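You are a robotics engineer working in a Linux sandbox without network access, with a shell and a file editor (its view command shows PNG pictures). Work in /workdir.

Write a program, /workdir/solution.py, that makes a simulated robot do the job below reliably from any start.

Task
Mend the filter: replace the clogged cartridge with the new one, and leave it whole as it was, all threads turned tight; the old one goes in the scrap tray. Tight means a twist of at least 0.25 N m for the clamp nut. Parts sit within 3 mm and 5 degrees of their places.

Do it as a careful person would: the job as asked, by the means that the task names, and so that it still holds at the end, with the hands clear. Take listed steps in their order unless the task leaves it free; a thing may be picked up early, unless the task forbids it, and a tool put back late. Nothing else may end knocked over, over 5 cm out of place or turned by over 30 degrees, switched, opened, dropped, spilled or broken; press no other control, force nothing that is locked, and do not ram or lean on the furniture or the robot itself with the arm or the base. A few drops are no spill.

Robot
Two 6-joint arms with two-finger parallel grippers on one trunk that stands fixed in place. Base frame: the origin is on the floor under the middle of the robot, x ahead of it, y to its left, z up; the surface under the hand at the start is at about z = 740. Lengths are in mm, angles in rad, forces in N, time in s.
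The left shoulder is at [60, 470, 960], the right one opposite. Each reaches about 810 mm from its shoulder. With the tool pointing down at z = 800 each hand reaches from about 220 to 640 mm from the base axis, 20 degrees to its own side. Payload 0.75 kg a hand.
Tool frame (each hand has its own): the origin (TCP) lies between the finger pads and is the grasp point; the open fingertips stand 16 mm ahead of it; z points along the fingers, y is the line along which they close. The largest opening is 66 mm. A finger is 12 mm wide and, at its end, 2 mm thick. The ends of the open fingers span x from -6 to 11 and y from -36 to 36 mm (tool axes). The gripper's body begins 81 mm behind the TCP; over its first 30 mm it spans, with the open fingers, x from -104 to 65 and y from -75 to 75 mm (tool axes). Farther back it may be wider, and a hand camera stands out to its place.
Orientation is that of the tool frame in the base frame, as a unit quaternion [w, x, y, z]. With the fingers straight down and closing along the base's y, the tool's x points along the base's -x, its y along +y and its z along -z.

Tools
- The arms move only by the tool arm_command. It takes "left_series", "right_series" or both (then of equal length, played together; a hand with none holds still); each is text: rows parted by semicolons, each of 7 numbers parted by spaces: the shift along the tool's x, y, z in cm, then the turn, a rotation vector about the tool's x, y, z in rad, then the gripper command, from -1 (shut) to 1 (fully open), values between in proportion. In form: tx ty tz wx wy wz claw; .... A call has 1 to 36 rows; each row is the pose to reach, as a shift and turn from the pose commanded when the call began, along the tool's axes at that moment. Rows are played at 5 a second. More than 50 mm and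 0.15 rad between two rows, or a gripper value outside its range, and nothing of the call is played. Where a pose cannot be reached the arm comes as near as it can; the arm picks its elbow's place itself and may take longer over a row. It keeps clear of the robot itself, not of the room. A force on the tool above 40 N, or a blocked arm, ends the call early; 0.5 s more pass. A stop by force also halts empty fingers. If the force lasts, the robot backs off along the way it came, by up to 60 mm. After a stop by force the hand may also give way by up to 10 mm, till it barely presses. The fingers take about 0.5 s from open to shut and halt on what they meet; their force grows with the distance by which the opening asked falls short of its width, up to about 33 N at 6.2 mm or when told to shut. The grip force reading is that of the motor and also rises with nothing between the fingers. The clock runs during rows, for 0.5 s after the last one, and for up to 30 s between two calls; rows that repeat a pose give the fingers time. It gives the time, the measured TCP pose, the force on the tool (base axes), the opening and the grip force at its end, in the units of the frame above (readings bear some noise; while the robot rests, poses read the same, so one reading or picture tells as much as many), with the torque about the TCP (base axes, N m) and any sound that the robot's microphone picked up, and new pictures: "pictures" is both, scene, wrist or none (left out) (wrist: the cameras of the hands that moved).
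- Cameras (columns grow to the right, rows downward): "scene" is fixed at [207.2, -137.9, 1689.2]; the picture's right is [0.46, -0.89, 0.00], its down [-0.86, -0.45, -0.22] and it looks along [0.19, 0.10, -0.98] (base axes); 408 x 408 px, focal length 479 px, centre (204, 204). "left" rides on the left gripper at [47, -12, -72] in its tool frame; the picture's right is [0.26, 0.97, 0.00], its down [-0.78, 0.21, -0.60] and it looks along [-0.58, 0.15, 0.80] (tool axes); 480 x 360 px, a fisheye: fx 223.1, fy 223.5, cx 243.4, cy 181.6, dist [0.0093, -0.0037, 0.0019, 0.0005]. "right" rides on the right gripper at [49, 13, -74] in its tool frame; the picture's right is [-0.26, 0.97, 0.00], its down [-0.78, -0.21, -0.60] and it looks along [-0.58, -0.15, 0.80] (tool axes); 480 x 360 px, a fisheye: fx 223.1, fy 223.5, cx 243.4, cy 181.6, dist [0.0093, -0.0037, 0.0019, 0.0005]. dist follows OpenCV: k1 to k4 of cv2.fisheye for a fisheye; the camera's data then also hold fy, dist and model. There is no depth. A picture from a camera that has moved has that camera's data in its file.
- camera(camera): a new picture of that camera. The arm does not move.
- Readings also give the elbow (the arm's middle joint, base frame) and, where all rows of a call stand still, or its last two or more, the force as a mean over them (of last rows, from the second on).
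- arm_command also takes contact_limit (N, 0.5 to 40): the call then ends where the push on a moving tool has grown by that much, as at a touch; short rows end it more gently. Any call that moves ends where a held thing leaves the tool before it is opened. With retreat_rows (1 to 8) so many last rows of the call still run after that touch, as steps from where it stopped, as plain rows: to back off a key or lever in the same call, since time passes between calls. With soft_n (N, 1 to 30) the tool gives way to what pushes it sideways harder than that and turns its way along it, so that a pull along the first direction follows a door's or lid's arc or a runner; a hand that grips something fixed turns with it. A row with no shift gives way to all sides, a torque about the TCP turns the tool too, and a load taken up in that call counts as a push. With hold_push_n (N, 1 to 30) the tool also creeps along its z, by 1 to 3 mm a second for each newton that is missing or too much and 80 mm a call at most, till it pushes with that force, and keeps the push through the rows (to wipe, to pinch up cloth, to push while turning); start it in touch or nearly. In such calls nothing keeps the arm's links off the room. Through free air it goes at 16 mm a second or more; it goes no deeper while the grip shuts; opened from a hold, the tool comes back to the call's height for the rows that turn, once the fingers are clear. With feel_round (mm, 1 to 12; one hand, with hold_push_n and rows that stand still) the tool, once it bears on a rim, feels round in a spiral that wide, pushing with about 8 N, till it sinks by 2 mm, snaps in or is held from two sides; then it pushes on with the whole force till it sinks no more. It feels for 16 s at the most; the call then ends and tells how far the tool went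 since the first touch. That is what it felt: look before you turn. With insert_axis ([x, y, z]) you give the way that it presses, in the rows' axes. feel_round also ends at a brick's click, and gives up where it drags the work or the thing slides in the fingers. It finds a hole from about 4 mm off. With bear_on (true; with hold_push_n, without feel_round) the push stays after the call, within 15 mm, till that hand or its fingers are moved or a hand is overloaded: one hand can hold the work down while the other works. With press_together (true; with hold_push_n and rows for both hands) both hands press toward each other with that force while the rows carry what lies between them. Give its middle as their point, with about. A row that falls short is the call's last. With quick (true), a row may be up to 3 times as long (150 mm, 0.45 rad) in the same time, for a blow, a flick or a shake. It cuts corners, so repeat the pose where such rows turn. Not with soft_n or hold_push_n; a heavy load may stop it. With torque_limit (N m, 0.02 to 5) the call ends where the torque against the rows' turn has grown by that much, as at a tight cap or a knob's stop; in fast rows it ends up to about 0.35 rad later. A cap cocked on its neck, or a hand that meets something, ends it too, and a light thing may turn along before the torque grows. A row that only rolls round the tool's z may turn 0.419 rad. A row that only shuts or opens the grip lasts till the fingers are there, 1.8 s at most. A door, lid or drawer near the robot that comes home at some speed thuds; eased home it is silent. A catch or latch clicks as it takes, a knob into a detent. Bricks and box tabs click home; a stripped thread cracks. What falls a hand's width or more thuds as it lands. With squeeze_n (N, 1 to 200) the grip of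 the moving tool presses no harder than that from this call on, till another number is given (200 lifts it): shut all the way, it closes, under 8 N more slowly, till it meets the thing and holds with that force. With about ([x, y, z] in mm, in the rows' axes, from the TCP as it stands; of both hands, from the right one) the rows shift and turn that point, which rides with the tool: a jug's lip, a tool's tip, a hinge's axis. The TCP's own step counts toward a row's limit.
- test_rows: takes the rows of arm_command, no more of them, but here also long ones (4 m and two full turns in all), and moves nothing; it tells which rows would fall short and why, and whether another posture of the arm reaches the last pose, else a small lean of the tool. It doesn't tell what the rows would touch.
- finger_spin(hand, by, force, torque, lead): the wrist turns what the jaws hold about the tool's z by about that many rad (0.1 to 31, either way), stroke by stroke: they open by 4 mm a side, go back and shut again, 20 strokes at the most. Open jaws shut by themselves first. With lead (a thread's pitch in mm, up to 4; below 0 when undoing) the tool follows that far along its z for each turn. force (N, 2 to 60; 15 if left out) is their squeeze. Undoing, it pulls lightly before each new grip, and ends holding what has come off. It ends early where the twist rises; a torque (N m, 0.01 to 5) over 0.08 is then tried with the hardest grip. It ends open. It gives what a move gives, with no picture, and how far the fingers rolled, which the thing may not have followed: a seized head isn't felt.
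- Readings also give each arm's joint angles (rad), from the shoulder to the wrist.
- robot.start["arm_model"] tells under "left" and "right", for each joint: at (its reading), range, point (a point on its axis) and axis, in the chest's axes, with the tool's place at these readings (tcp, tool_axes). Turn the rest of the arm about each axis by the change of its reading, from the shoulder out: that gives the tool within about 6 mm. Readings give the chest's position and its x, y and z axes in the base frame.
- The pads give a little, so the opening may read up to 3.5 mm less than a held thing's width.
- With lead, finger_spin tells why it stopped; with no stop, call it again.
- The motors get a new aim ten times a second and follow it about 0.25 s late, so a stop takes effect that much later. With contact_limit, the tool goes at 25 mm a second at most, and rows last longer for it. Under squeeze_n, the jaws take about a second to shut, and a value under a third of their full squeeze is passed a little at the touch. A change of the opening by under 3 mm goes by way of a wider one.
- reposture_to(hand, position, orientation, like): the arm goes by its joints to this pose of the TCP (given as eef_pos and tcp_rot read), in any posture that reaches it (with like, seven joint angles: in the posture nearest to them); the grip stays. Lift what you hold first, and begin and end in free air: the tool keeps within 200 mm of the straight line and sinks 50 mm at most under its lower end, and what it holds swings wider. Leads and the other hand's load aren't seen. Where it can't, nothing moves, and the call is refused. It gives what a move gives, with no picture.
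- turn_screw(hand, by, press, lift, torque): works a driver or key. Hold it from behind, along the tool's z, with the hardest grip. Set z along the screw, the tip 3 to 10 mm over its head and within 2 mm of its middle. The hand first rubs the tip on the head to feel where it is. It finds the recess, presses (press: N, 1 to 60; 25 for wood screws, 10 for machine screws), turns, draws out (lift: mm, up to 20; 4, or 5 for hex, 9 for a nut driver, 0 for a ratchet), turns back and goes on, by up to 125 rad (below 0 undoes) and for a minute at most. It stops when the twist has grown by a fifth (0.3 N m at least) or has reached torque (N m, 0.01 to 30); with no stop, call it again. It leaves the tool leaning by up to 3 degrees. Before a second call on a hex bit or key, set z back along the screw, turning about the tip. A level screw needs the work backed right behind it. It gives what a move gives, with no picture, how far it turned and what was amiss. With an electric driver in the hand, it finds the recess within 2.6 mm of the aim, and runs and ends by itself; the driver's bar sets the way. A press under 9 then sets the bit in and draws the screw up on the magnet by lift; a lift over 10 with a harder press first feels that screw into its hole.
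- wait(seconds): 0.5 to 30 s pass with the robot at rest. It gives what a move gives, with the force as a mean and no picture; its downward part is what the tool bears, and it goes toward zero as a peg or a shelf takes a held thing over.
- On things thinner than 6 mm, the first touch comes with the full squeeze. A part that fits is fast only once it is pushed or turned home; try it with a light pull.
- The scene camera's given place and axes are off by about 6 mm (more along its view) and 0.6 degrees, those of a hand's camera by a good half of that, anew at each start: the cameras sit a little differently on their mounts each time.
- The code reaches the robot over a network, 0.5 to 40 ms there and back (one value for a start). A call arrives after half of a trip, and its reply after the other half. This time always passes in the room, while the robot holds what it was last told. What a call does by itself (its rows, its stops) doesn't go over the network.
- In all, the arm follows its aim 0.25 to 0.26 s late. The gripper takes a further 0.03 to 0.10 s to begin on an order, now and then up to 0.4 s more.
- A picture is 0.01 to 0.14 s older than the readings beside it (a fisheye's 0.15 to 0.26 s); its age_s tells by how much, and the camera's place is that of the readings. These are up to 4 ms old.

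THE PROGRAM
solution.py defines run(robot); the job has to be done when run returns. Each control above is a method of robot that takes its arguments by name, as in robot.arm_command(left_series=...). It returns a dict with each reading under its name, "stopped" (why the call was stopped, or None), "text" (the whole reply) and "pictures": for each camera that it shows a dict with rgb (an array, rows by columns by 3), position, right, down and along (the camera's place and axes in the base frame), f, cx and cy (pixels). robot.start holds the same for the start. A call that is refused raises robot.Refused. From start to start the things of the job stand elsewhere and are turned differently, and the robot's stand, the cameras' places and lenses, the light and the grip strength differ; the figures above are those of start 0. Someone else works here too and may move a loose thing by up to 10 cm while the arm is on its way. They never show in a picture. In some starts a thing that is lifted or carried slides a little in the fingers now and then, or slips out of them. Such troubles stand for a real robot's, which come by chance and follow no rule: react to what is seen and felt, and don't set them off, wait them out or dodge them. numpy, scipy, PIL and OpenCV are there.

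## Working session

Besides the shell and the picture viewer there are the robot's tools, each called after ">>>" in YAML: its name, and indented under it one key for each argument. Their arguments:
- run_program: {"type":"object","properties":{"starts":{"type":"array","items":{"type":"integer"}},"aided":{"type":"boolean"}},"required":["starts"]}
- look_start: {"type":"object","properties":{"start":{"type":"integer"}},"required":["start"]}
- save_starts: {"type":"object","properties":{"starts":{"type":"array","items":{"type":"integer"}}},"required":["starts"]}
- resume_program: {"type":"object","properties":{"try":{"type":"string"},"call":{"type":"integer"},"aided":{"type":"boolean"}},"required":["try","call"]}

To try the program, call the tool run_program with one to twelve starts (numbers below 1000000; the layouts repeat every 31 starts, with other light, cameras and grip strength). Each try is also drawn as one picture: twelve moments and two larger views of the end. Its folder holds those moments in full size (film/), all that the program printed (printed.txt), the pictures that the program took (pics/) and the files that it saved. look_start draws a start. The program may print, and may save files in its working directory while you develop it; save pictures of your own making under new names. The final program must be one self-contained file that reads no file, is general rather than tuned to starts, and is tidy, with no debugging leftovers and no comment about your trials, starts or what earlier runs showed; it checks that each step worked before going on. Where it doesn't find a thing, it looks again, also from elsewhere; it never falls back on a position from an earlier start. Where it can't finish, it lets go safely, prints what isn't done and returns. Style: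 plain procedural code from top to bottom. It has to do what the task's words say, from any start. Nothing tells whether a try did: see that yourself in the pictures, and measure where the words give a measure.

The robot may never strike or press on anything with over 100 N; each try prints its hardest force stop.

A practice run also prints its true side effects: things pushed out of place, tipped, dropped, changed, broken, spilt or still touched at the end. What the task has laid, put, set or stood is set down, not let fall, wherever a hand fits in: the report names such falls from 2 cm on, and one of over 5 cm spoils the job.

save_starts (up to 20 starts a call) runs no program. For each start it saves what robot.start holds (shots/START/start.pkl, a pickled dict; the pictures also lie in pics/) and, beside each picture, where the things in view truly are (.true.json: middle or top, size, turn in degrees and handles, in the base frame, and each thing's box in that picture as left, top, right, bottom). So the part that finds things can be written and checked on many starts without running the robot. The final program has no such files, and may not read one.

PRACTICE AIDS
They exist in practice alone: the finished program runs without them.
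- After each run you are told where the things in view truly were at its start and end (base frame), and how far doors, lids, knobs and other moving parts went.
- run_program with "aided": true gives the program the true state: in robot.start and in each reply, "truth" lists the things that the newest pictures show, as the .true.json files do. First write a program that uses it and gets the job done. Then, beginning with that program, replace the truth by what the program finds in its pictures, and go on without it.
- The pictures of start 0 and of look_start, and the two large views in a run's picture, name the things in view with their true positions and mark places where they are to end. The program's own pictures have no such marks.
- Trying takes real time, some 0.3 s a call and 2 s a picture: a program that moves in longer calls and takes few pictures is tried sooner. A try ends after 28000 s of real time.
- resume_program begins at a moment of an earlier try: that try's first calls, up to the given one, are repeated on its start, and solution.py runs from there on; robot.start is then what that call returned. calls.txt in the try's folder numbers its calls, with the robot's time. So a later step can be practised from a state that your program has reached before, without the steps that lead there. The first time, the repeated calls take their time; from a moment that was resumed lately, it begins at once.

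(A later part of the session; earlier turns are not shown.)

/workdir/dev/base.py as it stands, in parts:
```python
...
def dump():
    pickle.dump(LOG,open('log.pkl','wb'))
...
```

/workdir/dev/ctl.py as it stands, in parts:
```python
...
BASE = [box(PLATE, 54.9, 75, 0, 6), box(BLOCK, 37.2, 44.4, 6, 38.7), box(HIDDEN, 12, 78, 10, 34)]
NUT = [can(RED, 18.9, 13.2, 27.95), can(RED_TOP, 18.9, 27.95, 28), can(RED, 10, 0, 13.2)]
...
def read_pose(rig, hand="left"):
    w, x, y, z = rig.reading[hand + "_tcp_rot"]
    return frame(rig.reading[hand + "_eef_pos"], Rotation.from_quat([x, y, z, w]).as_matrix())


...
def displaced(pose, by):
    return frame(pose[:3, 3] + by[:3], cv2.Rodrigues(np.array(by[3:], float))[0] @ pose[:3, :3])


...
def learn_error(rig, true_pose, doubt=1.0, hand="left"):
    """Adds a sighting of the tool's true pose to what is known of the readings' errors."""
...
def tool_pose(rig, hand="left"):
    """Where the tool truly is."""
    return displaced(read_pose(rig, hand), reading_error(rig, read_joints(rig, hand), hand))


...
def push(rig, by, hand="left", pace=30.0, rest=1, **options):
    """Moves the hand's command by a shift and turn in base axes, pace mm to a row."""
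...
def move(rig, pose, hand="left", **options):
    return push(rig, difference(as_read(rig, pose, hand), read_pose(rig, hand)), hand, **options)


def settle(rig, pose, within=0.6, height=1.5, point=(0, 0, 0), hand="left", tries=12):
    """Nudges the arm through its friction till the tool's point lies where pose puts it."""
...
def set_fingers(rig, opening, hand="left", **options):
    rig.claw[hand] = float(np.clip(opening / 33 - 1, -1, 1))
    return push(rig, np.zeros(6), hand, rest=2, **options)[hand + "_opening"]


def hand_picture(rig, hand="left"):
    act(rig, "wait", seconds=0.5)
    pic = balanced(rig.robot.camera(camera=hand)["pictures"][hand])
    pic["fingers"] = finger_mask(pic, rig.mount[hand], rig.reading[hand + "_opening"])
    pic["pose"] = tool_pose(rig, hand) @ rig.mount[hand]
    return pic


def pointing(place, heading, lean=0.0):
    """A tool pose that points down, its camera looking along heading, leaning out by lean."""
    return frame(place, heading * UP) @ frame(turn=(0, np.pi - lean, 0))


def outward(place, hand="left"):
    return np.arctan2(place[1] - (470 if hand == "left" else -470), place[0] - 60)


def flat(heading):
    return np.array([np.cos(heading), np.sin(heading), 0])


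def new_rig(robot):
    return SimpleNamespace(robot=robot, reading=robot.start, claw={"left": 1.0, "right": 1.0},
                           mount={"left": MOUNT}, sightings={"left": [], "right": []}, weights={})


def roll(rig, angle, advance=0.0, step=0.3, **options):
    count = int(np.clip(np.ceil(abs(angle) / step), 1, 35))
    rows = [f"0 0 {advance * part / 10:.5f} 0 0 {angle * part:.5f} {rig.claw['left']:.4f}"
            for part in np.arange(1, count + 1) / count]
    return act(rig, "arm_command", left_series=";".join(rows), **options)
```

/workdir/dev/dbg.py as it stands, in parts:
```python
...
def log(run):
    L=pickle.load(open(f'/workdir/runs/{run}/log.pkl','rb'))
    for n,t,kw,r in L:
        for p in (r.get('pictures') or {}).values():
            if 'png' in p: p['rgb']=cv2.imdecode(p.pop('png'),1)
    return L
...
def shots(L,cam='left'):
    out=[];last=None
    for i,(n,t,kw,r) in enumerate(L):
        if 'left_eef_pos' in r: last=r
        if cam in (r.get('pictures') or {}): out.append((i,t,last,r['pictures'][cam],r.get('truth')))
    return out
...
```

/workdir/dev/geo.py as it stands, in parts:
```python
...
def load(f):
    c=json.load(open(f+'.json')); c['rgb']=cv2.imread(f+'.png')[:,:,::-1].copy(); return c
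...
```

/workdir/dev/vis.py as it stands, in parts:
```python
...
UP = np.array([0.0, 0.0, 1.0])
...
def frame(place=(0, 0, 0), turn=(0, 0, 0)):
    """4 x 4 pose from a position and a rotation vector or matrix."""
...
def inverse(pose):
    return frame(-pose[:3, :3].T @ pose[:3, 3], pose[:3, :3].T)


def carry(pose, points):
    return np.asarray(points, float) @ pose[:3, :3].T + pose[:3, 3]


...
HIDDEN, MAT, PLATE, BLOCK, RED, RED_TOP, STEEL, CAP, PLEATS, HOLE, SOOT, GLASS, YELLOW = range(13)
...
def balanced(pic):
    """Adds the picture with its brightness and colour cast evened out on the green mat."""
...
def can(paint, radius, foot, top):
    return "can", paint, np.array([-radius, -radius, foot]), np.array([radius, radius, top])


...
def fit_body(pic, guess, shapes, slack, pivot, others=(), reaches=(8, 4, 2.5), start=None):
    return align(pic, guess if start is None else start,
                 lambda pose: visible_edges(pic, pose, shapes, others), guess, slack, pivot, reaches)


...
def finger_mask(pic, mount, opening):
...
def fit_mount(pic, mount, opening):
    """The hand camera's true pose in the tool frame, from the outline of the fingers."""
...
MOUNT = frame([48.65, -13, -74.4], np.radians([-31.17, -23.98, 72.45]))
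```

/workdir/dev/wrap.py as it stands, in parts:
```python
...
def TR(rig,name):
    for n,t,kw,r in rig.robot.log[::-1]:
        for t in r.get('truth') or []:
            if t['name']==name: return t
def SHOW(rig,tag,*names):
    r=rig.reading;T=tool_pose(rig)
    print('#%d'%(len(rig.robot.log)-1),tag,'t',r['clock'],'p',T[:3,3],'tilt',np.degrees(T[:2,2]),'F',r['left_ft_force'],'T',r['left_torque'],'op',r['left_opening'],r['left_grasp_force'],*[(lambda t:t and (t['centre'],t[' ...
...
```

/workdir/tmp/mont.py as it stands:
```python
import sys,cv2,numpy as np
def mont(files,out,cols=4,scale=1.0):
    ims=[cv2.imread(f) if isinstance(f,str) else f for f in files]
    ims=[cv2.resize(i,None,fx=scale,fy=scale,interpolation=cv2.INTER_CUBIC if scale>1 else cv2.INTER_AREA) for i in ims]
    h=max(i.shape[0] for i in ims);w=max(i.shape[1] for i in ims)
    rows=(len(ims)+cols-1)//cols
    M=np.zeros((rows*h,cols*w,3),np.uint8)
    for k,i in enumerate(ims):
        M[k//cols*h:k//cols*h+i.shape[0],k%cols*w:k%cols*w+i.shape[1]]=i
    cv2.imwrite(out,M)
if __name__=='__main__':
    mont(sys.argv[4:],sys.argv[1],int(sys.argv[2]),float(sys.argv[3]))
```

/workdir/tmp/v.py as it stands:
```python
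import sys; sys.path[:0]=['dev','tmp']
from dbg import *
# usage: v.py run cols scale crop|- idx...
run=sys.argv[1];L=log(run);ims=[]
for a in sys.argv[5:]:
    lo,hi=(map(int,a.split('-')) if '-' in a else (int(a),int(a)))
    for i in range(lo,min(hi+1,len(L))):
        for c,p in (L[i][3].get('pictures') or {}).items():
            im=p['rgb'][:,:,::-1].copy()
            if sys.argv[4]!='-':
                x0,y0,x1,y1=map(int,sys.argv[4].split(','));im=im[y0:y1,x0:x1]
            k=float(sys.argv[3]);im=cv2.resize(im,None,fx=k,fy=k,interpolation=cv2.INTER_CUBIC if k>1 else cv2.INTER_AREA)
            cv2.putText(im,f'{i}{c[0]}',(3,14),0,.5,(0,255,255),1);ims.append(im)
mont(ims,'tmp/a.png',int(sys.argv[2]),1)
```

```bash
cd /workdir; cat > tmp/s6.py <<'EOF'
import sys; sys.path[:0]=['dev','tmp']
exec(open('dev/vis.py').read()+open('dev/ctl.py').read())
from dbg import *
L6=log('006_start3');rig=new_rig(SimpleNamespace(start=L6[0][3]));F=frame([415,60,740])
S=shots(L6);mount,_=fit_mount(balanced(S[1][3]),MOUNT,66);rig.mount['left']=mount
def prep(s):
    rig.reading=s[2];pic=balanced(s[3]);pic['fingers']=finger_mask(pic,mount,s[2]['left_opening']);pic['pose']=tool_pose(rig)@mount;return pic
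rig.reading=S[2][2];learn_error(rig,displaced(read_pose(rig),np.r_[3,2.2,0,np.radians([2.8,-1.5,-1.5])]),10)
for k,s in enumerate(S[2:6]):
    pic=prep(s);g=inverse(pic['pose'])@F
    pose,sh=fit_body(pic,g,BASE+[can(RED,18.9,129.2,143.95),can(RED_TOP,18.9,143.95,144)],[15,15,15,.1,.1,.1],[0,0,140],others=[(g,[can(GLASS,29.5,40,116)])])
    T=F@inverse(pose)@inverse(mount);learn_error(rig,T)
pickle.dump((rig.mount,rig.sightings,rig.weights),open('tmp/s6.pkl','wb'))
EOF
python3 tmp/s6.py
cat > dev/e6.py <<'EOF'

CART = [can(CAP,19,0,3), can(PLEATS,18,3,57), can(CAP,19,57,59.95), can(HOLE,5.5,59.9,60)]
DOME = [can(GLASS, 28.4, 0, 76)]
def run(robot):
    rig = new_rig(robot)
    rig.mount, rig.sightings, rig.weights = _pk.load(open('/workdir/tmp/s6.pkl','rb'))
    c = np.array([415., 60, 740]); F = frame(c); h = outward(c); u = flat(h)
    def go(p, z, **k):
        P = pointing([p[0], p[1], 740 + z], outward(p)); move(rig, P, **k); return P
    def pic(t, n): p = hand_picture(rig); SHOW(rig, t, n); return p
    def see(n, sh, H, G, slack):
        p = pic("see", n); pose, s = fit_body(p, inverse(p["pose"]) @ G, sh, slack, [0,0,H-10], reaches=(12,6,3)); N = p["pose"] @ pose
        print("   fit %.2f" % s, carry(N,[0,0,H/2]) - TR(rig,n)["centre"], np.degrees(N[:2,2])); return N
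    for n, sh, H, gz, seat, A in [("new cartridge", CART, 60, 54, 48, [461,250]), ("filter dome", DOME, 76, 70, 40, [292,68]), ("clamp nut", NUT, 28, 26, 116, [301,187])]:
        go(A, 190); go(A, H + 45)
        G = see(n, sh, H, frame([*A, 740]), [8,8,1,.005,.005,.001]); A = G[:3,3]
        settle(rig, go(A, gz, pace=8), 1, 3)
        G = see(n, sh, H, G, [8,8,1,.005,.005,.001])
        set_fingers(rig, 0); hold = inverse(tool_pose(rig)) @ G; hold[1,3] = hold[1,2]*-40
        go(A, gz + 145)
        G = see(n, sh, H, tool_pose(rig) @ hold, [2,2,1,.01,.01,.001]); hold = inverse(tool_pose(rig)) @ G
        print("hold", hold[:3,3], np.degrees(hold[:2,2]))
        def over(z):
            P = pointing(c, h); P = frame(turn=np.cross((P @ hold)[:3,2], UP)) @ P
            P[:3,3] += c + z * UP - (P @ hold)[:3,3]; return P
        move(rig, over(150)); pic("over", n); move(rig, over(136), pace=5); settle(rig, over(134), 0.8, 3, point=hold[:3,3]); pic("above", n)
        for z in (118, seat - 12):
            move(rig, over(z), contact_limit=5, pace=4); pic("down %d foot %s" % (z, (tool_pose(rig) @ hold)[:3,3] - c), n)
            if n == "clamp nut" or (tool_pose(rig) @ hold)[2,3] > 740 + 125: return
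        set_fingers(rig, 66); go(c, 190, pace=10); pic("done", n)
EOF
cat dev/vis.py dev/ctl.py dev/e6.py dev/wrap.py > solution.py
```

```text
(no output)
```

>>> resume_program:
  try: "007_start3"
  call: 286
  aided: true

```text
start 3: the program ran to its end; ended at 328 s after 35 calls; force stops 0; side effects: cf new is still touched; picture: runs/008_start3/film.png
truly, at the start (base frame, mm): new cartridge middle [461.0, 250.0, 770.0], turned -98.0 degrees; filter dome middle [415.0, 60.0, 818.0], turned -90.0 degrees; clamp nut middle [415.0, 60.0, 870.0], turned -90.0 degrees; clogged cartridge middle [415.0, 60.0, 818.0], turned -90.0 degrees; scrap top [415.0, -120.0, 744.0], turned -90.0 degrees; scrap tray middle [415.0, -120.0, 757.0], turned -90.0 degrees; yellow hose plug middle [410.0, 409.0, 748.0], turned 90.0 degrees; red hose plug middle [370.0, 409.0, 748.0], turned 90.0 degrees; white hose plug middle [330.0, 409.0, 748.0], turned 90.0 degrees; blue hose plug middle [290.0, 409.0, 748.0], turned 90.0 degrees; green hose plug middle [250.0, 409.0, 748.0], turned 90.0 degrees; filter leaflet middle [683.0, 150.0, 873.0], turned -79.0 degrees; orange work t-shirt middle [359.0, -459.0, 782.0], its own corners (two of the hem, then the upper outer ends) [[404.0, -364.0, 742.0], [257.0, -430.0, 742.0], [264.0, -481.0, 753.0], [408.0, -425.0, 741.0]], the middle of its top edge [264.0, -498.0, 742.0], 13% lying open
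truly, at the end (base frame, mm): new cartridge middle [416.0, 59.0, 898.0], turned -118.0 degrees; filter dome middle [292.0, 68.0, 778.0], turned -100.0 degrees; clamp nut middle [301.0, 187.0, 754.0], turned -123.0 degrees; clogged cartridge middle [375.0, 259.0, 770.0], turned -77.0 degrees; scrap top [415.0, -120.0, 744.0], turned -90.0 degrees; scrap tray middle [415.0, -120.0, 757.0], turned -90.0 degrees; filter leaflet middle [683.0, 150.0, 873.0], turned -79.0 degrees; orange work t-shirt middle [359.0, -459.0, 782.0], its own corners (two of the hem, then the upper outer ends) [[404.0, -364.0, 742.0], [257.0, -430.0, 742.0], [264.0, -481.0, 753.0], [408.0, -425.0, 741.0]], the middle of its top edge [264.0, -498.0, 742.0], 13% lying open; yellow hose plug middle [410.0, 409.0, 748.0], turned 90.0 degrees; red hose plug middle [370.0, 409.0, 748.0], turned 90.0 degrees
#35 down 118 foot [  1.17  -1.14 128.18] t 327.5 p [417.21  58.04 922.61] tilt [ 0.24 -0.61] F [-3.4, 4.3, -0.6] T [-0.06, -0.01, 0.01] op 36.2 32.2 ([416.0, 59.0, 898.0], -118.0, 0)
```

```bash
cd /workdir; cut -c1-230 runs/008_start3/out.txt; python3 tmp/v.py 008_start3 3 2 110,30,370,290 0-35
```

```text
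#4 see t 299.7 p [466.23 249.67 857.96] tilt [ 1.23 -0.7 ] F [1.7, 0.1, 1.6] T [-0.02, 0.01, -0.01] op 65.9 0.1 ([461.0, 250.0, 770.0], -98.0, 0)
   fit 0.96 [-0.88 -0.04 -0.84] [0.03 0.01]
  settled 3 [-0.65  0.44  0.44] [ 0.02 -0.16 -0.01]
#10 see t 305.6 p [461.07 249.32 793.96] tilt [-0.15 -0.  ] F [-5.1, 2.4, 0.4] T [-0.05, -0.06, -0.05] op 65.9 0.1 ([461.0, 250.0, 770.0], -98.0, 0)
   fit 0.79 [-1.42  0.02 -0.48] [-0.12  0.04]
#14 see t 309.8 p [455.46 251.28 928.46] tilt [-0.98  0.66] F [0.9, 0.3, -3.1] T [-0.02, -0.05, -0.07] op 36.2 33.6 ([454.0, 252.0, 905.0], -98.0, 1)
   fit 0.53 [-0.58  0.31 -0.82] [ 1.1  -0.88]
hold [ 1.9  -0.04 54.32] [-0.22 -0.14]
#17 over t 313.0 p [418.35  58.09 957.01] tilt [ 1.08 -0.5 ] F [-5.8, 6.2, -1.9] T [-0.07, 0.0, 0.04] op 36.2 32.9 ([418.0, 59.0, 933.0], -118.0, 1)
  not settled [-0.8  -0.31  4.28] [-0.   -0.01 -0.19]
#32 above t 324.9 p [415.76  60.57 924.88] tilt [-0.29  0.14] F [-0.3, 0.8, -2.1] T [-0.07, -0.01, -0.03] op 36.2 33.1 ([415.0, 62.0, 901.0], -118.0, 0)
   #33 arm_command stopped in row 5 (left hand): the force on the tool changed by as much as was asked; the commanded pose now lies on the row's line, as far along as the tool got ["stopped in row 5 (left hand): the force on the t
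#35 down 118 foot [  1.17  -1.14 128.18] t 327.5 p [417.21  58.04 922.61] tilt [ 0.24 -0.61] F [-3.4, 4.3, -0.6] T [-0.06, -0.01, 0.01] op 36.2 32.2 ([416.0, 59.0, 898.0], -118.0, 0)
```

View /workdir/tmp/a.png

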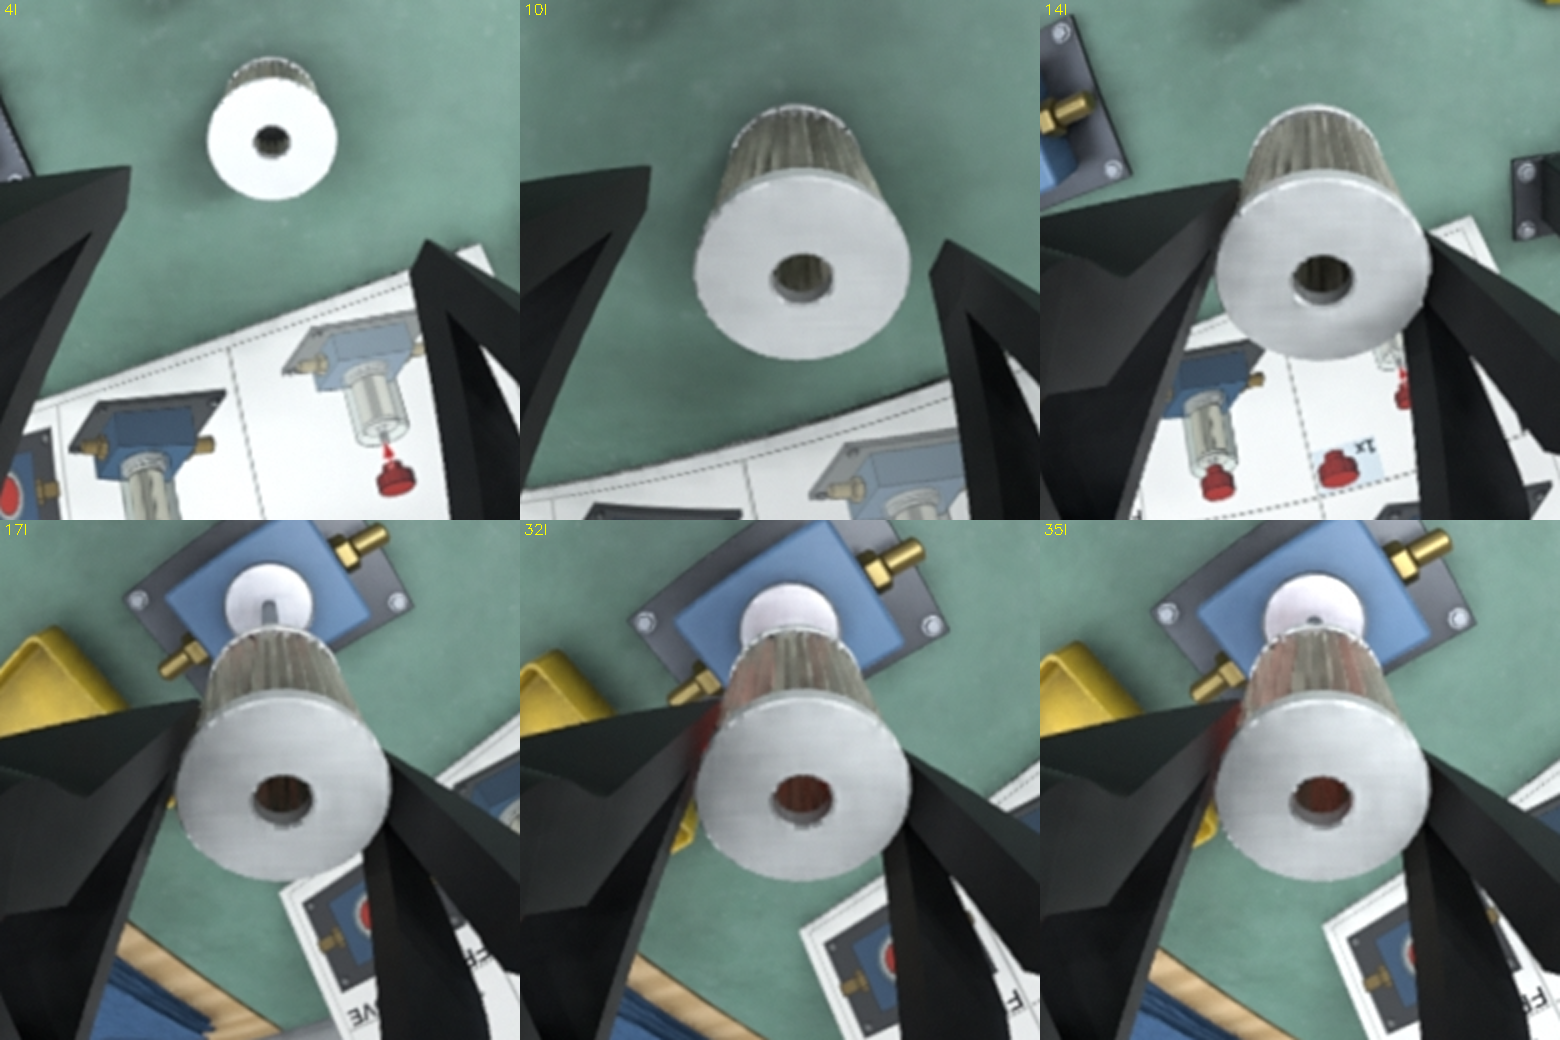

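```bash
cd /workdir; python3 - <<'EOF'
s=open('dev/e6.py').read()
a=s.index('        for z in (118, seat')
b=s.index('        set_fingers(rig, 66); go(c, 190, pace=10)')
s=s[:a]+'''        def st(t): pic("%s foot %s" % (t, (tool_pose(rig) @ hold)[:3,3] - c), n)
        move(rig, over(seat - 12), contact_limit=5, pace=4); st("down")
        if (tool_pose(rig) @ hold)[2,3] > 740 + seat + (3 if H > 30 else 9):
            push(rig, np.zeros(6), rest=2, hold_push_n=8, feel_round=4); st("felt")
        if n == "clamp nut": return
        if (tool_pose(rig) @ hold)[2,3] > 740 + seat + 3:
            move(rig, over(seat - 12), contact_limit=8, pace=4); st("down")
        if (tool_pose(rig) @ hold)[2,3] > 740 + seat + 3: return
'''+s[b:]
open('dev/e6.py','w').write(s)
EOF
cat dev/vis.py dev/ctl.py dev/e6.py dev/wrap.py > solution.py
```

```text
(no output)
```

>>> resume_program:
  try: "007_start3"
  call: 286
  aided: true

```text
start 3: the program ran to its end; ended at 446 s after 123 calls; force stops 0; side effects: cf knob is still touched; picture: runs/009_start3/film.png
truly, at the start (base frame, mm): new cartridge middle [461.0, 250.0, 770.0], turned -98.0 degrees; filter dome middle [415.0, 60.0, 818.0], turned -90.0 degrees; clamp nut middle [415.0, 60.0, 870.0], turned -90.0 degrees; clogged cartridge middle [415.0, 60.0, 818.0], turned -90.0 degrees; scrap top [415.0, -120.0, 744.0], turned -90.0 degrees; scrap tray middle [415.0, -120.0, 757.0], turned -90.0 degrees; yellow hose plug middle [410.0, 409.0, 748.0], turned 90.0 degrees; red hose plug middle [370.0, 409.0, 748.0], turned 90.0 degrees; white hose plug middle [330.0, 409.0, 748.0], turned 90.0 degrees; blue hose plug middle [290.0, 409.0, 748.0], turned 90.0 degrees; green hose plug middle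 [250.0, 409.0, 748.0], turned 90.0 degrees; filter leaflet middle [683.0, 150.0, 873.0], turned -79.0 degrees; orange work t-shirt middle [359.0, -459.0, 782.0], its own corners (two of the hem, then the upper outer ends) [[404.0, -364.0, 742.0], [257.0, -430.0, 742.0], [264.0, -481.0, 753.0], [408.0, -425.0, 741.0]], the middle of its top edge [264.0, -498.0, 742.0], 13% lying open
truly, at the end (base frame, mm): new cartridge middle [416.0, 59.0, 818.0], turned -119.0 degrees; filter dome middle [415.0, 60.0, 818.0], turned -88.0 degrees; clamp nut middle [415.0, 60.0, 877.0], turned -125.0 degrees; clogged cartridge middle [375.0, 259.0, 770.0], turned -77.0 degrees; scrap top [415.0, -120.0, 744.0], turned -90.0 degrees; scrap tray middle [415.0, -120.0, 757.0], turned -90.0 degrees; filter leaflet middle [683.0, 150.0, 873.0], turned -79.0 degrees; orange work t-shirt middle [359.0, -459.0, 782.0], its own corners (two of the hem, then the upper outer ends) [[404.0, -364.0, 742.0], [257.0, -430.0, 742.0], [264.0, -481.0, 753.0], [408.0, -425.0, 741.0]], the middle of its top edge [264.0, -498.0, 742.0], 13% lying open; yellow hose plug middle [410.0, 409.0, 748.0], turned 90.0 degrees; red hose plug middle [370.0, 409.0, 748.0], turned 90.0 degrees
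#123 felt foot [  1.08  -1.1  122.62] t 445.5 p [415.42  59.74 887.22] tilt [ 1.04 -1.17] F [-3.6, 2.9, -2.0] T [-0.13, -0.08, -0.01] op 36.5 32.6 ([415.0, 60.0, 877.0], -125.0, 0)
```

```bash
cd /workdir; cut -c1-400 runs/009_start3/out.txt | tail -n +9
```

```text
#16 over t 312.3 p [413.67  57.5  956.08] tilt [1.09 0.01] F [-6.2, 6.2, -2.4] T [-0.05, -0.03, 0.1] op 36.2 32.9 ([414.0, 57.0, 932.0], -118.0, 1)
  not settled [-2.    1.29  1.64] [ 0.15  0.19 -0.11]
#31 above t 324.3 p [413.39  60.09 923.38] tilt [-0.5   0.24] F [1.0, -0.1, -1.1] T [-0.03, -0.06, 0.06] op 36.2 32.7 ([413.0, 60.0, 899.0], -118.0, 0)
   #32 arm_command stopped in row 3 (left hand): the force on the tool changed by as much as was asked; the commanded pose now lies on the row's line, as far along as the tool got ["stopped in row 3 (left hand): the force on the tool changed by as much as was asked; the commanded pose now lies on the row's line, as far along as the tool got"]
#34 down foot [ -1.99   0.23 128.66] t 326.5 p [414.46  58.56 922.44] tilt [-0.08 -0.21] F [3.2, -3.5, -0.1] T [0.02, 0.05, 0.06] op 36.2 33.0 ([414.0, 59.0, 898.0], -118.0, 1)
#37 felt foot [-0.01 -1.06 54.17] t 340.1 p [415.15  58.65 848.07] tilt [ 0.14 -0.19] F [-1.2, 4.2, 2.4] T [0.07, 0.06, 0.07] op 36.2 33.4 ([415.0, 59.0, 824.0], -119.0, 1)
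   #38 arm_command stopped in row 5 (left hand): the force on the tool changed by as much as was asked; the commanded pose now lies on the row's line, as far along as the tool got ["stopped in row 5 (left hand): the force on the tool changed by as much as was asked; the commanded pose now lies on the row's line, as far along as the tool got"]
#40 down foot [ 0.12 -0.89 47.87] t 342.8 p [415.1   58.73 841.98] tilt [0.22 0.01] F [-3.0, 3.1, -0.6] T [-0.02, 0.0, -0.01] op 36.1 33.2 ([415.0, 59.0, 818.0], -120.0, 0)
#44 done t 347.7 p [412.89  61.59 918.08] tilt [-0.79  1.26] F [0.1, -0.3, -1.9] T [-0.04, 0.04, -0.03] op 65.9 0.1 ([415.0, 59.0, 818.0], -120.0, 0)
#48 see t 351.9 p [290.97  68.04 871.68] tilt [ 0.68 -1.07] F [-1.5, 2.0, 0.8] T [-0.05, -0.03, 0.07] op 65.9 0.0 ([292.0, 68.0, 778.0], -100.0, 0)
   fit 0.96 [-0.52 -0.7  -1.56] [-0.14  0.09]
  settled 1 [-0.16  0.6   1.17] [-0.18 -0.03 -0.03]
#52 see t 356.0 p [291.87  66.74 808.65] tilt [-0.02  0.19] F [0.2, -1.0, 1.4] T [0.04, -0.01, 0.05] op 65.9 0.0 ([292.0, 68.0, 778.0], -100.0, 0)
   fit 0.78 [-0.86 -0.47 -2.28] [-0.16  0.19]
#56 see t 360.2 p [291.94  72.44 940.35] tilt [-1.07  1.61] F [-0.1, -0.8, -3.1] T [-0.05, 0.0, 0.06] op 56.3 32.7 ([291.0, 74.0, 910.0], -100.0, 2)
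   fit 0.80 [-0.17  0.28 -2.34] [ 1.07 -1.41]
hold [ 0.93 -0.04 70.74] [0.17 0.1 ]
#59 over t 363.0 p [412.82  54.97 971.66] tilt [ 0.32 -0.81] F [-5.6, 6.3, -2.8] T [-0.06, 0.0, -0.09] op 56.3 33.1 ([412.0, 55.0, 941.0], -90.0, 1)
  not settled [ 0.11 -0.89 -3.36] [ 0.03  0.01 -0.09]
#74 above t 374.8 p [415.76  59.84 948.49] tilt [-0.02  0.14] F [-3.0, 3.0, -2.6] T [0.08, 0.01, -0.02] op 56.3 33.3 ([415.0, 61.0, 918.0], -89.0, 0)
   #75 arm_command stopped in row 26 (left hand): the force on the tool changed by as much as was asked; the commanded pose now lies on the row's line, as far along as the tool got ["stopped in row 26 (left hand): the force on the tool changed by as much as was asked; the commanded pose now lies on the row's line, as far along as the tool got"]
#77 down foot [ 4.73 -5.28 55.48] t 381.7 p [419.31  55.06 866.24] tilt [ 0.65 -0.5 ] F [-0.7, -0.7, -0.9] T [-0.05, 0.0, -0.01] op 56.5 33.0 ([419.0, 56.0, 835.0], -89.0, 1)
   #78 arm_command stopped in row 3 (left hand): it sank and bears again, or is held from two sides; the commanded pose is now the measured one ['the left tool went since the first touch: [-5.3, 4.6, -8.3]', 'stopped in row 3 (left hand): it sank and bears again, or is held from two sides; the commanded pose is now the measured one']
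#80 felt foot [ 1.11 -2.14 47.18] t 396.5 p [414.25  59.57 858.01] tilt [ 1.54 -1.49] F [-3.0, 3.6, -1.0] T [-0.09, -0.04, -0.02] op 56.5 32.3 ([413.0, 61.0, 827.0], -89.0, 3)
   #81 arm_command stopped in row 6 (left hand): the force on the tool changed by as much as was asked; the commanded pose now lies on the row's line, as far along as the tool got ["stopped in row 6 (left hand): the force on the tool changed by as much as was asked; the commanded pose now lies on the row's line, as far along as the tool got"]
#83 down foot [ 1.61 -1.84 38.2 ] t 399.2 p [416.3   58.49 848.95] tilt [ 0.86 -0.79] F [4.5, -5.1, 2.1] T [0.03, 0.09, 0.0] op 56.5 32.8 ([415.0, 59.0, 818.0], -88.0, 0)
#87 done t 404.0 p [412.72  62.6  920.89] tilt [-0.73  1.1 ] F [-0.1, 0.0, -1.8] T [-0.06, -0.04, 0.04] op 65.8 0.0 ([415.0, 60.0, 818.0], -88.0, 0)
#91 see t 408.7 p [302.72 184.23 822.33] tilt [ 0.79 -1.07] F [0.6, 1.0, 1.7] T [0.05, 0.09, -0.05] op 65.8 0.0 ([301.0, 187.0, 754.0], -123.0, 0)
   fit 0.99 [-1.   -1.27 -0.21] [ 0.04 -0.01]
  settled 1 [-0.59 -0.57  1.32] [-0.11 -0.31 -0.07]
#95 see t 413.0 p [300.38 186.43 764.48] tilt [-0.3   0.12] F [1.5, -1.3, 0.1] T [0.04, 0.06, -0.02] op 65.8 0.0 ([301.0, 187.0, 754.0], -123.0, 0)
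   fit 0.94 [-0.95 -0.76 -0.31] [0.09 0.08]
#99 see t 417.1 p [294.51 190.42 902.34] tilt [-0.67  1.25] F [-0.1, 0.5, -2.6] T [-0.01, -0.06, 0.01] op 36.5 32.5 ([295.0, 191.0, 892.0], -122.0, 1)
   fit 0.98 [-0.57 -0.57 -0.29] [ 0.14 -0.85]
hold [-0.35 -0.07 24.62] [ 0.64 -0.15]
#102 over t 420.2 p [410.98  53.03 923.65] tilt [-0.01 -0.12] F [-4.3, 5.8, -1.2] T [0.01, -0.04, -0.03] op 36.5 33.3 ([411.0, 53.0, 913.0], -123.0, 1)
  not settled [ 0.13  1.88 -1.17] [ 0.13 -0.09 -0.13]
#117 above t 432.1 p [416.86  58.11 901.47] tilt [ 0.11 -0.06] F [6.6, -7.3, -0.9] T [0.03, 0.08, 0.08] op 36.5 32.9 ([417.0, 58.0, 890.0], -122.0, 1)
   #118 arm_command stopped in row 7 (left hand): the force on the tool changed by as much as was asked; the commanded pose now lies on the row's line, as far along as the tool got ["stopped in row 7 (left hand): the force on the tool changed by as much as was asked; the commanded pose now lies on the row's line, as far along as the tool got"]
#120 down foot [  1.33  -2.54 128.72] t 435.1 p [415.55  58.51 893.36] tilt [ 0.09 -0.32] F [-2.2, 3.0, 0.1] T [-0.11, -0.01, 0.04] op 36.5 32.9 ([415.0, 58.0, 882.0], -122.0, 1)
   #121 arm_command stopped in row 3 (left hand): it sank and bears again, or is held from two sides; the commanded pose is now the measured one ['the left tool went since the first touch: [-1.7, 3.1, -5.9]', 'stopped in row 3 (left hand): it sank and bears again, or is held from two sides; the commanded pose is now the measured one']
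#123 felt foot [  1.08  -1.1  122.62] t 445.5 p [415.42  59.74 887.22] tilt [ 1.04 -1.17] F [-3.6, 2.9, -2.0] T [-0.13, -0.08, -0.01] op 36.5 32.6 ([415.0, 60.0, 877.0], -125.0, 0)
```

```bash
cd /workdir; cat > dev/e7.py <<'EOF'

def run(robot):
    rig = new_rig(robot); rig.claw["left"] = -1
    rig.mount, rig.sightings, rig.weights = _pk.load(open('/workdir/tmp/s6.pkl','rb'))
    c = np.array([415., 60, 740]); n = "clamp nut"
    def pic(t): SHOW(rig, t); p = hand_picture(rig); SHOW(rig, "  q6 %.3f" % rig.reading["left_joint angles"][6], n); return p
    roll(rig, rig.reading["left_joint angles"][6] - 2.4, hold_push_n=3); pic("back")
    for k in range(12):
        r = roll(rig, 4.8, torque_limit=0.2, **({"hold_push_n": 3} if k < 2 else {})); pic("fwd")
        if r["stopped"]: break
        set_fingers(rig, 52)
        roll(rig, rig.reading["left_joint angles"][6] - 2.4, step=0.4)
        T = tool_pose(rig); hh = np.arctan2(-T[1, 0], -T[0, 0])
        z = TR(rig, "clamp nut")["centre"][2] + 12
        settle(rig, pointing([c[0], c[1], z], hh), 1.5, 3)
        set_fingers(rig, 0); SHOW(rig, "grip")
    for k in range(12):
        roll(rig, 0.05); SHOW(rig, "  q6 %.3f" % rig.reading["left_joint angles"][6]); robot.camera(camera="left"); print(TR(rig, n)["yaw"], TR(rig,"filter dome")["yaw"])
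EOF
cat dev/vis.py dev/ctl.py dev/e7.py dev/wrap.py > solution.py
```

```text
(no output)
```

>>> resume_program:
  try: "009_start3"
  call: 409
  aided: true

```text
start 3: the program ran to its end; ended at 460 s after 30 calls; force stops 1, the hardest at 44 N; side effects: cf knob is still touched; picture: runs/010_start3/film.png
truly, at the start (base frame, mm): new cartridge middle [461.0, 250.0, 770.0], turned -98.0 degrees; filter dome middle [415.0, 60.0, 818.0], turned -90.0 degrees; clamp nut middle [415.0, 60.0, 870.0], turned -90.0 degrees; clogged cartridge middle [415.0, 60.0, 818.0], turned -90.0 degrees; scrap top [415.0, -120.0, 744.0], turned -90.0 degrees; scrap tray middle [415.0, -120.0, 757.0], turned -90.0 degrees; yellow hose plug middle [410.0, 409.0, 748.0], turned 90.0 degrees; red hose plug middle [370.0, 409.0, 748.0], turned 90.0 degrees; white hose plug middle [330.0, 409.0, 748.0], turned 90.0 degrees; blue hose plug middle [290.0, 409.0, 748.0], turned 90.0 degrees; green hose plug middle [250.0, 409.0, 748.0], turned 90.0 degrees; filter leaflet middle [683.0, 150.0, 873.0], turned -79.0 degrees; orange work t-shirt middle [359.0, -459.0, 782.0], its own corners (two of the hem, then the upper outer ends) [[404.0, -364.0, 742.0], [257.0, -430.0, 742.0], [264.0, -481.0, 753.0], [408.0, -425.0, 741.0]], the middle of its top edge [264.0, -498.0, 742.0], 13% lying open
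truly, at the end (base frame, mm): new cartridge middle [416.0, 59.0, 818.0], turned -119.0 degrees; filter dome middle [415.0, 60.0, 818.0], turned -88.0 degrees; clamp nut middle [415.0, 60.0, 877.0], turned -136.0 degrees; clogged cartridge middle [375.0, 259.0, 770.0], turned -77.0 degrees; scrap top [415.0, -120.0, 744.0], turned -90.0 degrees; scrap tray middle [415.0, -120.0, 757.0], turned -90.0 degrees; filter leaflet middle [683.0, 150.0, 873.0], turned -79.0 degrees; orange work t-shirt middle [359.0, -459.0, 782.0], its own corners (two of the hem, then the upper outer ends) [[404.0, -364.0, 742.0], [257.0, -430.0, 742.0], [264.0, -481.0, 753.0], [408.0, -425.0, 741.0]], the middle of its top edge [264.0, -498.0, 742.0], 13% lying open; yellow hose plug middle [410.0, 409.0, 748.0], turned 90.0 degrees; red hose plug middle [370.0, 409.0, 748.0], turned 90.0 degrees; white hose plug middle [330.0, 409.0, 748.0], turned 90.0 degrees; blue hose plug middle [290.0, 409.0, 748.0], turned 90.0 degrees; green hose plug middle [250.0, 409.0, 748.0], turned 90.0 degrees
-136.0 -88.0
```

```bash
cd /workdir; cut -c1-260 runs/010_start3/out.txt | grep -v "^#[0-9]* grip"
```

```text
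   #1 arm_command stopped in row 9 (left hand): the force on the tool passed its limit at 44 N (the readings are from after the stop); the commanded pose is now the measured one ['stops so far: 1, the hardest at 44 N', 'stopped in row 9 (left hand): the force 
#1 back t 448.1 p [420.42  85.16 884.48] tilt [-0.49  2.22] F [1.8, -1.0, 5.3] T [0.01, 0.13, -0.02] op 22.8 32.8
   #2 wait None ['stops so far: 1, the hardest at 44 N']
#3   q6 2.147 t 449.1 p [420.41  85.15 884.47] tilt [-0.42  2.13] F [1.1, -0.2, 5.1] T [0.05, 0.09, -0.06] op 22.8 32.8 ([415.0, 60.0, 877.0], -127.0, 0)
   #4 arm_command stopped in row 3 (left hand): the held thing left the tool; the commanded pose is now the measured one ['stops so far: 1, the hardest at 44 N', 'stopped in row 3 (left hand): the held thing left the tool; the commanded pose is now the measure
#4 fwd t 450.3 p [429.55  91.33 885.01] tilt [0.07 2.06] F [0.5, -0.6, 0.4] T [0.03, 0.01, -0.08] op 0.1 24.1
   #5 wait None ['stops so far: 1, the hardest at 44 N']
#6   q6 1.777 t 451.3 p [429.55  91.33 884.91] tilt [0.07 2.06] F [0.5, 0.1, 0.9] T [0.05, 0.0, -0.05] op 0.1 24.3 ([415.0, 60.0, 877.0], -136.0, 0)
   #7 arm_command None ['stops so far: 1, the hardest at 44 N']
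#7   q6 1.742 t 452.1 p [428.66  91.64 884.83] tilt [-0.15  2.24] F [-3.6, 3.5, 0.0] T [-0.04, -0.01, 0.06] op 0.1 24.4
-136.0 -88.0
   #9 arm_command None ['stops so far: 1, the hardest at 44 N']
#9   q6 1.686 t 452.8 p [430.33  90.4  884.71] tilt [0.28 1.86] F [1.0, -1.3, 0.4] T [0.07, -0.01, 0.03] op 0.1 24.3
-136.0 -88.0
   #11 arm_command None ['stops so far: 1, the hardest at 44 N']
#11   q6 1.637 t 453.6 p [429.95  90.71 884.73] tilt [0.22 2.  ] F [1.3, -0.9, 0.3] T [0.0, -0.04, 0.02] op 0.1 24.2
-136.0 -88.0
   #13 arm_command None ['stops so far: 1, the hardest at 44 N']
#13   q6 1.587 t 454.4 p [430.15  90.9  884.84] tilt [0.3  2.08] F [1.9, -0.8, -0.2] T [0.01, 0.08, 0.14] op 0.1 24.2
-136.0 -88.0
   #15 arm_command None ['stops so far: 1, the hardest at 44 N']
#15   q6 1.539 t 455.1 p [430.56  91.19 884.76] tilt [0.43 2.04] F [2.6, -2.4, 1.1] T [0.0, 0.04, 0.11] op 0.1 24.2
-136.0 -88.0
   #17 arm_command None ['stops so far: 1, the hardest at 44 N']
#17   q6 1.491 t 455.9 p [430.86  91.48 884.47] tilt [0.52 2.1 ] F [1.7, -0.5, 0.0] T [-0.05, 0.02, 0.11] op 0.1 24.0
-136.0 -88.0
   #19 arm_command None ['stops so far: 1, the hardest at 44 N']
#19   q6 1.436 t 456.6 p [430.18  92.71 884.49] tilt [0.18 2.39] F [-1.7, 1.5, 0.0] T [-0.03, 0.05, 0.07] op 0.1 24.6
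-136.0 -88.0
   #21 arm_command None ['stops so far: 1, the hardest at 44 N']
#21   q6 1.388 t 457.4 p [431.06  92.19 884.27] tilt [0.38 2.13] F [3.1, -2.7, 1.0] T [0.08, 0.03, 0.02] op 0.1 24.6
-136.0 -88.0
   #23 arm_command None ['stops so far: 1, the hardest at 44 N']
#23   q6 1.344 t 458.2 p [431.18  92.5  884.29] tilt [0.33 2.26] F [-0.9, 1.5, 0.7] T [-0.08, 0.02, 0.12] op 0.1 23.9
-136.0 -88.0
   #25 arm_command None ['stops so far: 1, the hardest at 44 N']
#25   q6 1.286 t 458.9 p [431.77  92.29 884.48] tilt [0.37 2.07] F [3.4, -2.1, 1.5] T [0.02, 0.03, 0.04] op 0.1 24.3
-136.0 -88.0
   #27 arm_command None ['stops so far: 1, the hardest at 44 N']
#27   q6 1.234 t 459.7 p [430.68  93.22 884.49] tilt [0.19 2.3 ] F [1.2, 0.6, 1.7] T [0.01, 0.03, 0.02] op 0.1 23.6
-136.0 -88.0
   #29 arm_command None ['stops so far: 1, the hardest at 44 N']
#29   q6 1.189 t 460.5 p [431.57  92.9  884.28] tilt [0.33 2.13] F [-0.8, 2.3, -0.1] T [-0.03, 0.03, 0.07] op 0.1 24.4
-136.0 -88.0
```

```bash
cd /workdir; python3 - <<'EOF'
import sys; sys.path[:0]=['dev','tmp']
from dbg import *
L=log('010_start3');print(L[1][2]);print(L[0][3]['left_joint angles'],L[1][3]['left_joint angles']); print(L[1][3]['text'][-700:])
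s=open('dev/e7.py').read()
s=s.replace(', hold_push_n=3); pic("back")','); pic("back"); push(rig, np.r_[0,0,-10,0,0,0], contact_limit=4, pace=2); pic("press")').replace(', **({"hold_push_n": 3} if k < 2 else {})',', advance=1.0')
open('dev/e7.py','w').write(s)
EOF
cat dev/vis.py dev/ctl.py dev/e7.py dev/wrap.py > solution.py
```

```text
{'left_series': '0 0 0.00000 0 0 -0.26844 -1.0000;0 0 0.00000 0 0 -0.53689 -1.0000;0 0 0.00000 0 0 -0.80533 -1.0000;0 0 0.00000 0 0 -1.07378 -1.0000;0 0 0.00000 0 0 -1.34222 -1.0000;0 0 0.00000 0 0 -1.61067 -1.0000;0 0 0.00000 0 0 -1.87911 -1.0000;0 0 0.00000 0 0 -2.14756 -1.0000;0 0 0.00000 0 0 -2.41600 -1.0000', 'hold_push_n': 3}
[0.843, 0.707, 0.0, 1.07, 0.054, 1.319, -0.016] [0.81, 0.698, 0.0, 1.098, 0.035, 1.363, 2.149]
w: [226.7, 293.9, 1153.1]
right_eef_pos: [247.5, -330.0, 1049.1]
right_tcp_rot: [0.0, 0.001, 1.0, 0.004]
right_ft_force: [-0.4, 0.6, 0.1]
right_torque: [0.02, 0.02, -0.01]
right_opening: 66.1
right_grasp_force: 0.1
right_joint angles: [0.635, -0.415, 0.0, 2.019, 0.007, 1.532, 0.635]
right_elbow: [4.9, -511.3, 1259.2]
left joints allow a turn about the tool's z of: [5.061, -0.873]
chest position: [-0.2, -0.0, 960.0]
chest axes: [[1.0, -0.0001, 0.0002], [0.0001, 1.0, -0.0001], [-0.0002, 0.0001, 1.0]]
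stops so far: 1, the hardest at 44 N
stopped in row 9 (left hand): the force on the tool passed its limit at 44 N (the readings are from after the stop); the commanded pose is now the measured one
```

>>> resume_program:
  try: "009_start3"
  call: 409
  aided: true

```text
start 3: the program ran to its end; ended at 464 s after 33 calls; force stops 0; side effects: cf knob is still touched; picture: runs/011_start3/film.png
truly, at the start (base frame, mm): new cartridge middle [461.0, 250.0, 770.0], turned -98.0 degrees; filter dome middle [415.0, 60.0, 818.0], turned -90.0 degrees; clamp nut middle [415.0, 60.0, 870.0], turned -90.0 degrees; clogged cartridge middle [415.0, 60.0, 818.0], turned -90.0 degrees; scrap top [415.0, -120.0, 744.0], turned -90.0 degrees; scrap tray middle [415.0, -120.0, 757.0], turned -90.0 degrees; yellow hose plug middle [410.0, 409.0, 748.0], turned 90.0 degrees; red hose plug middle [370.0, 409.0, 748.0], turned 90.0 degrees; white hose plug middle [330.0, 409.0, 748.0], turned 90.0 degrees; blue hose plug middle [290.0, 409.0, 748.0], turned 90.0 degrees; green hose plug middle [250.0, 409.0, 748.0], turned 90.0 degrees; filter leaflet middle [683.0, 150.0, 873.0], turned -79.0 degrees; orange work t-shirt middle [359.0, -459.0, 782.0], its own corners (two of the hem, then the upper outer ends) [[404.0, -364.0, 742.0], [257.0, -430.0, 742.0], [264.0, -481.0, 753.0], [408.0, -425.0, 741.0]], the middle of its top edge [264.0, -498.0, 742.0], 13% lying open
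truly, at the end (base frame, mm): new cartridge middle [416.0, 59.0, 818.0], turned -119.0 degrees; filter dome middle [415.0, 60.0, 818.0], turned -88.0 degrees; clamp nut middle [415.0, 60.0, 877.0], turned -68.0 degrees; clogged cartridge middle [375.0, 259.0, 770.0], turned -77.0 degrees; scrap top [415.0, -120.0, 744.0], turned -90.0 degrees; scrap tray middle [415.0, -120.0, 757.0], turned -90.0 degrees; filter leaflet middle [683.0, 150.0, 873.0], turned -79.0 degrees; orange work t-shirt middle [359.0, -459.0, 782.0], its own corners (two of the hem, then the upper outer ends) [[404.0, -364.0, 742.0], [257.0, -430.0, 742.0], [264.0, -481.0, 753.0], [408.0, -425.0, 741.0]], the middle of its top edge [264.0, -498.0, 742.0], 13% lying open; yellow hose plug middle [410.0, 409.0, 748.0], turned 90.0 degrees; red hose plug middle [370.0, 409.0, 748.0], turned 90.0 degrees; white hose plug middle [330.0, 409.0, 748.0], turned 90.0 degrees; blue hose plug middle [290.0, 409.0, 748.0], turned 90.0 degrees; green hose plug middle [250.0, 409.0, 748.0], turned 90.0 degrees
-68.0 -88.0
```

```bash
cd /workdir; cut -c1-200 runs/011_start3/out.txt | grep -v "^#[0-9]* grip" | head -70
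```

```text
#1 back t 448.4 p [415.53  78.76 885.4 ] tilt [-0.8   1.91] F [-14.5, 21.6, 10.6] T [-0.11, 0.0, -0.66] op 31.4 33.0
#3   q6 2.374 t 449.4 p [415.53  78.86 885.4 ] tilt [-0.8   1.91] F [-12.1, 19.7, 10.0] T [0.01, -0.01, -0.63] op 31.4 32.9 ([415.0, 60.0, 877.0], -124.0, 0)
   #4 arm_command stopped in row 4 (left hand): the force on the tool changed by as much as was asked; the commanded pose now lies on the row's line, as far along as the tool got ["stopped in row 4 (l
#4 press t 450.8 p [415.15  79.56 885.72] tilt [-0.87  2.15] F [-3.7, 2.8, -2.8] T [0.04, -0.2, -0.03] op 31.4 33.0
#6   q6 2.375 t 451.9 p [415.15  79.57 885.73] tilt [-0.87  2.15] F [-4.2, 4.0, -2.5] T [-0.07, -0.12, -0.06] op 31.4 32.8 ([415.0, 60.0, 877.0], -124.0, 0)
   #7 arm_command stopped in row 3 (left hand): the held thing left the tool; the commanded pose is now the measured one ['stopped in row 3 (left hand): the held thing left the tool; the commanded pos
#7 fwd t 453.3 p [428.17  90.55 885.73] tilt [-0.35  2.42] F [-3.3, 3.3, -0.6] T [-0.01, -0.04, -0.06] op 0.0 26.2
#9   q6 1.723 t 454.3 p [428.27  90.45 885.84] tilt [-0.35  2.42] F [-2.8, 3.2, 0.0] T [-0.02, -0.06, -0.07] op 0.0 25.7 ([415.0, 60.0, 877.0], -89.0, 0)
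#10   q6 1.686 t 455.1 p [430.04  89.3  886.02] tilt [0.29 1.87] F [3.9, -3.2, 1.0] T [0.01, 0.04, 0.08] op 0.0 25.5
-93.0 -88.0
#12   q6 1.635 t 455.9 p [430.35  89.7  885.84] tilt [0.37 1.94] F [4.3, -3.5, 0.7] T [-0.05, 0.06, 0.07] op 0.0 26.0
-92.0 -88.0
#14   q6 1.590 t 456.6 p [430.86  89.79 885.46] tilt [0.31 2.07] F [1.0, 0.1, 1.2] T [-0.07, -0.03, 0.08] op 0.0 25.9
-90.0 -88.0
#16   q6 1.541 t 457.4 p [430.18  90.71 885.38] tilt [0.22 2.32] F [0.3, 2.7, 0.4] T [-0.04, 0.02, 0.1] op 0.0 25.4
-86.0 -88.0
#18   q6 1.489 t 458.2 p [431.14  90.29 885.45] tilt [0.31 2.03] F [3.6, -2.6, 0.9] T [0.04, 0.03, 0.06] op 0.0 25.5
-86.0 -88.0
#20   q6 1.438 t 458.9 p [430.67  91.1  885.38] tilt [0.26 2.17] F [-0.1, 1.5, 0.3] T [-0.02, -0.02, 0.06] op 0.0 25.1
-81.0 -88.0
#22   q6 1.386 t 459.7 p [431.16  91.2  885.37] tilt [0.27 2.1 ] F [2.0, -0.5, 0.8] T [0.03, 0.02, 0.08] op 0.0 25.8
-80.0 -88.0
#24   q6 1.340 t 460.5 p [430.98  91.91 885.5 ] tilt [0.2  2.35] F [-1.4, 1.4, -0.7] T [-0.06, -0.01, 0.08] op 0.0 26.0
-77.0 -88.0
#26   q6 1.286 t 461.2 p [431.28  92.01 885.6 ] tilt [0.18 2.38] F [1.2, 1.5, 0.6] T [0.01, 0.03, 0.05] op 0.0 25.4
-76.0 -88.0
#28   q6 1.239 t 462.0 p [431.48  92.   885.59] tilt [0.2 2.3] F [0.8, -0.6, 0.6] T [0.04, 0.01, 0.05] op 0.0 25.6
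-75.0 -88.0
#30   q6 1.182 t 462.8 p [431.96  92.1  884.88] tilt [0.31 2.25] F [4.2, -2.2, 1.6] T [0.03, 0.04, 0.04] op 0.0 25.6
-72.0 -88.0
#32   q6 1.138 t 463.6 p [430.98  92.71 884.99] tilt [0.06 2.35] F [1.3, -0.2, -0.2] T [0.02, -0.03, 0.05] op 0.0 25.4
-68.0 -88.0
```

```bash
cd /workdir; cat > dev/e8.py <<'EOF'

def run(robot):
    rig = new_rig(robot); rig.claw["left"] = -1
    rig.mount, rig.sightings, rig.weights = _pk.load(open('/workdir/tmp/s6.pkl','rb'))
    n = "clamp nut"
    for a in [0, 0, -0.1, -0.1, -0.1, -0.1, 0.1, 0.1, 0.1, 0.1, 0.1, 0.1, 0.1, 0.3, 0.3, -0.3, -0.3, -0.3, -0.3, -0.3]:
        roll(rig, a); robot.camera(camera="left"); SHOW(rig, "%.1f q6 %.3f" % (a, rig.reading["left_joint angles"][6]), n)
EOF
cat dev/vis.py dev/ctl.py dev/e8.py dev/wrap.py > solution.py
```

```text
(no output)
```

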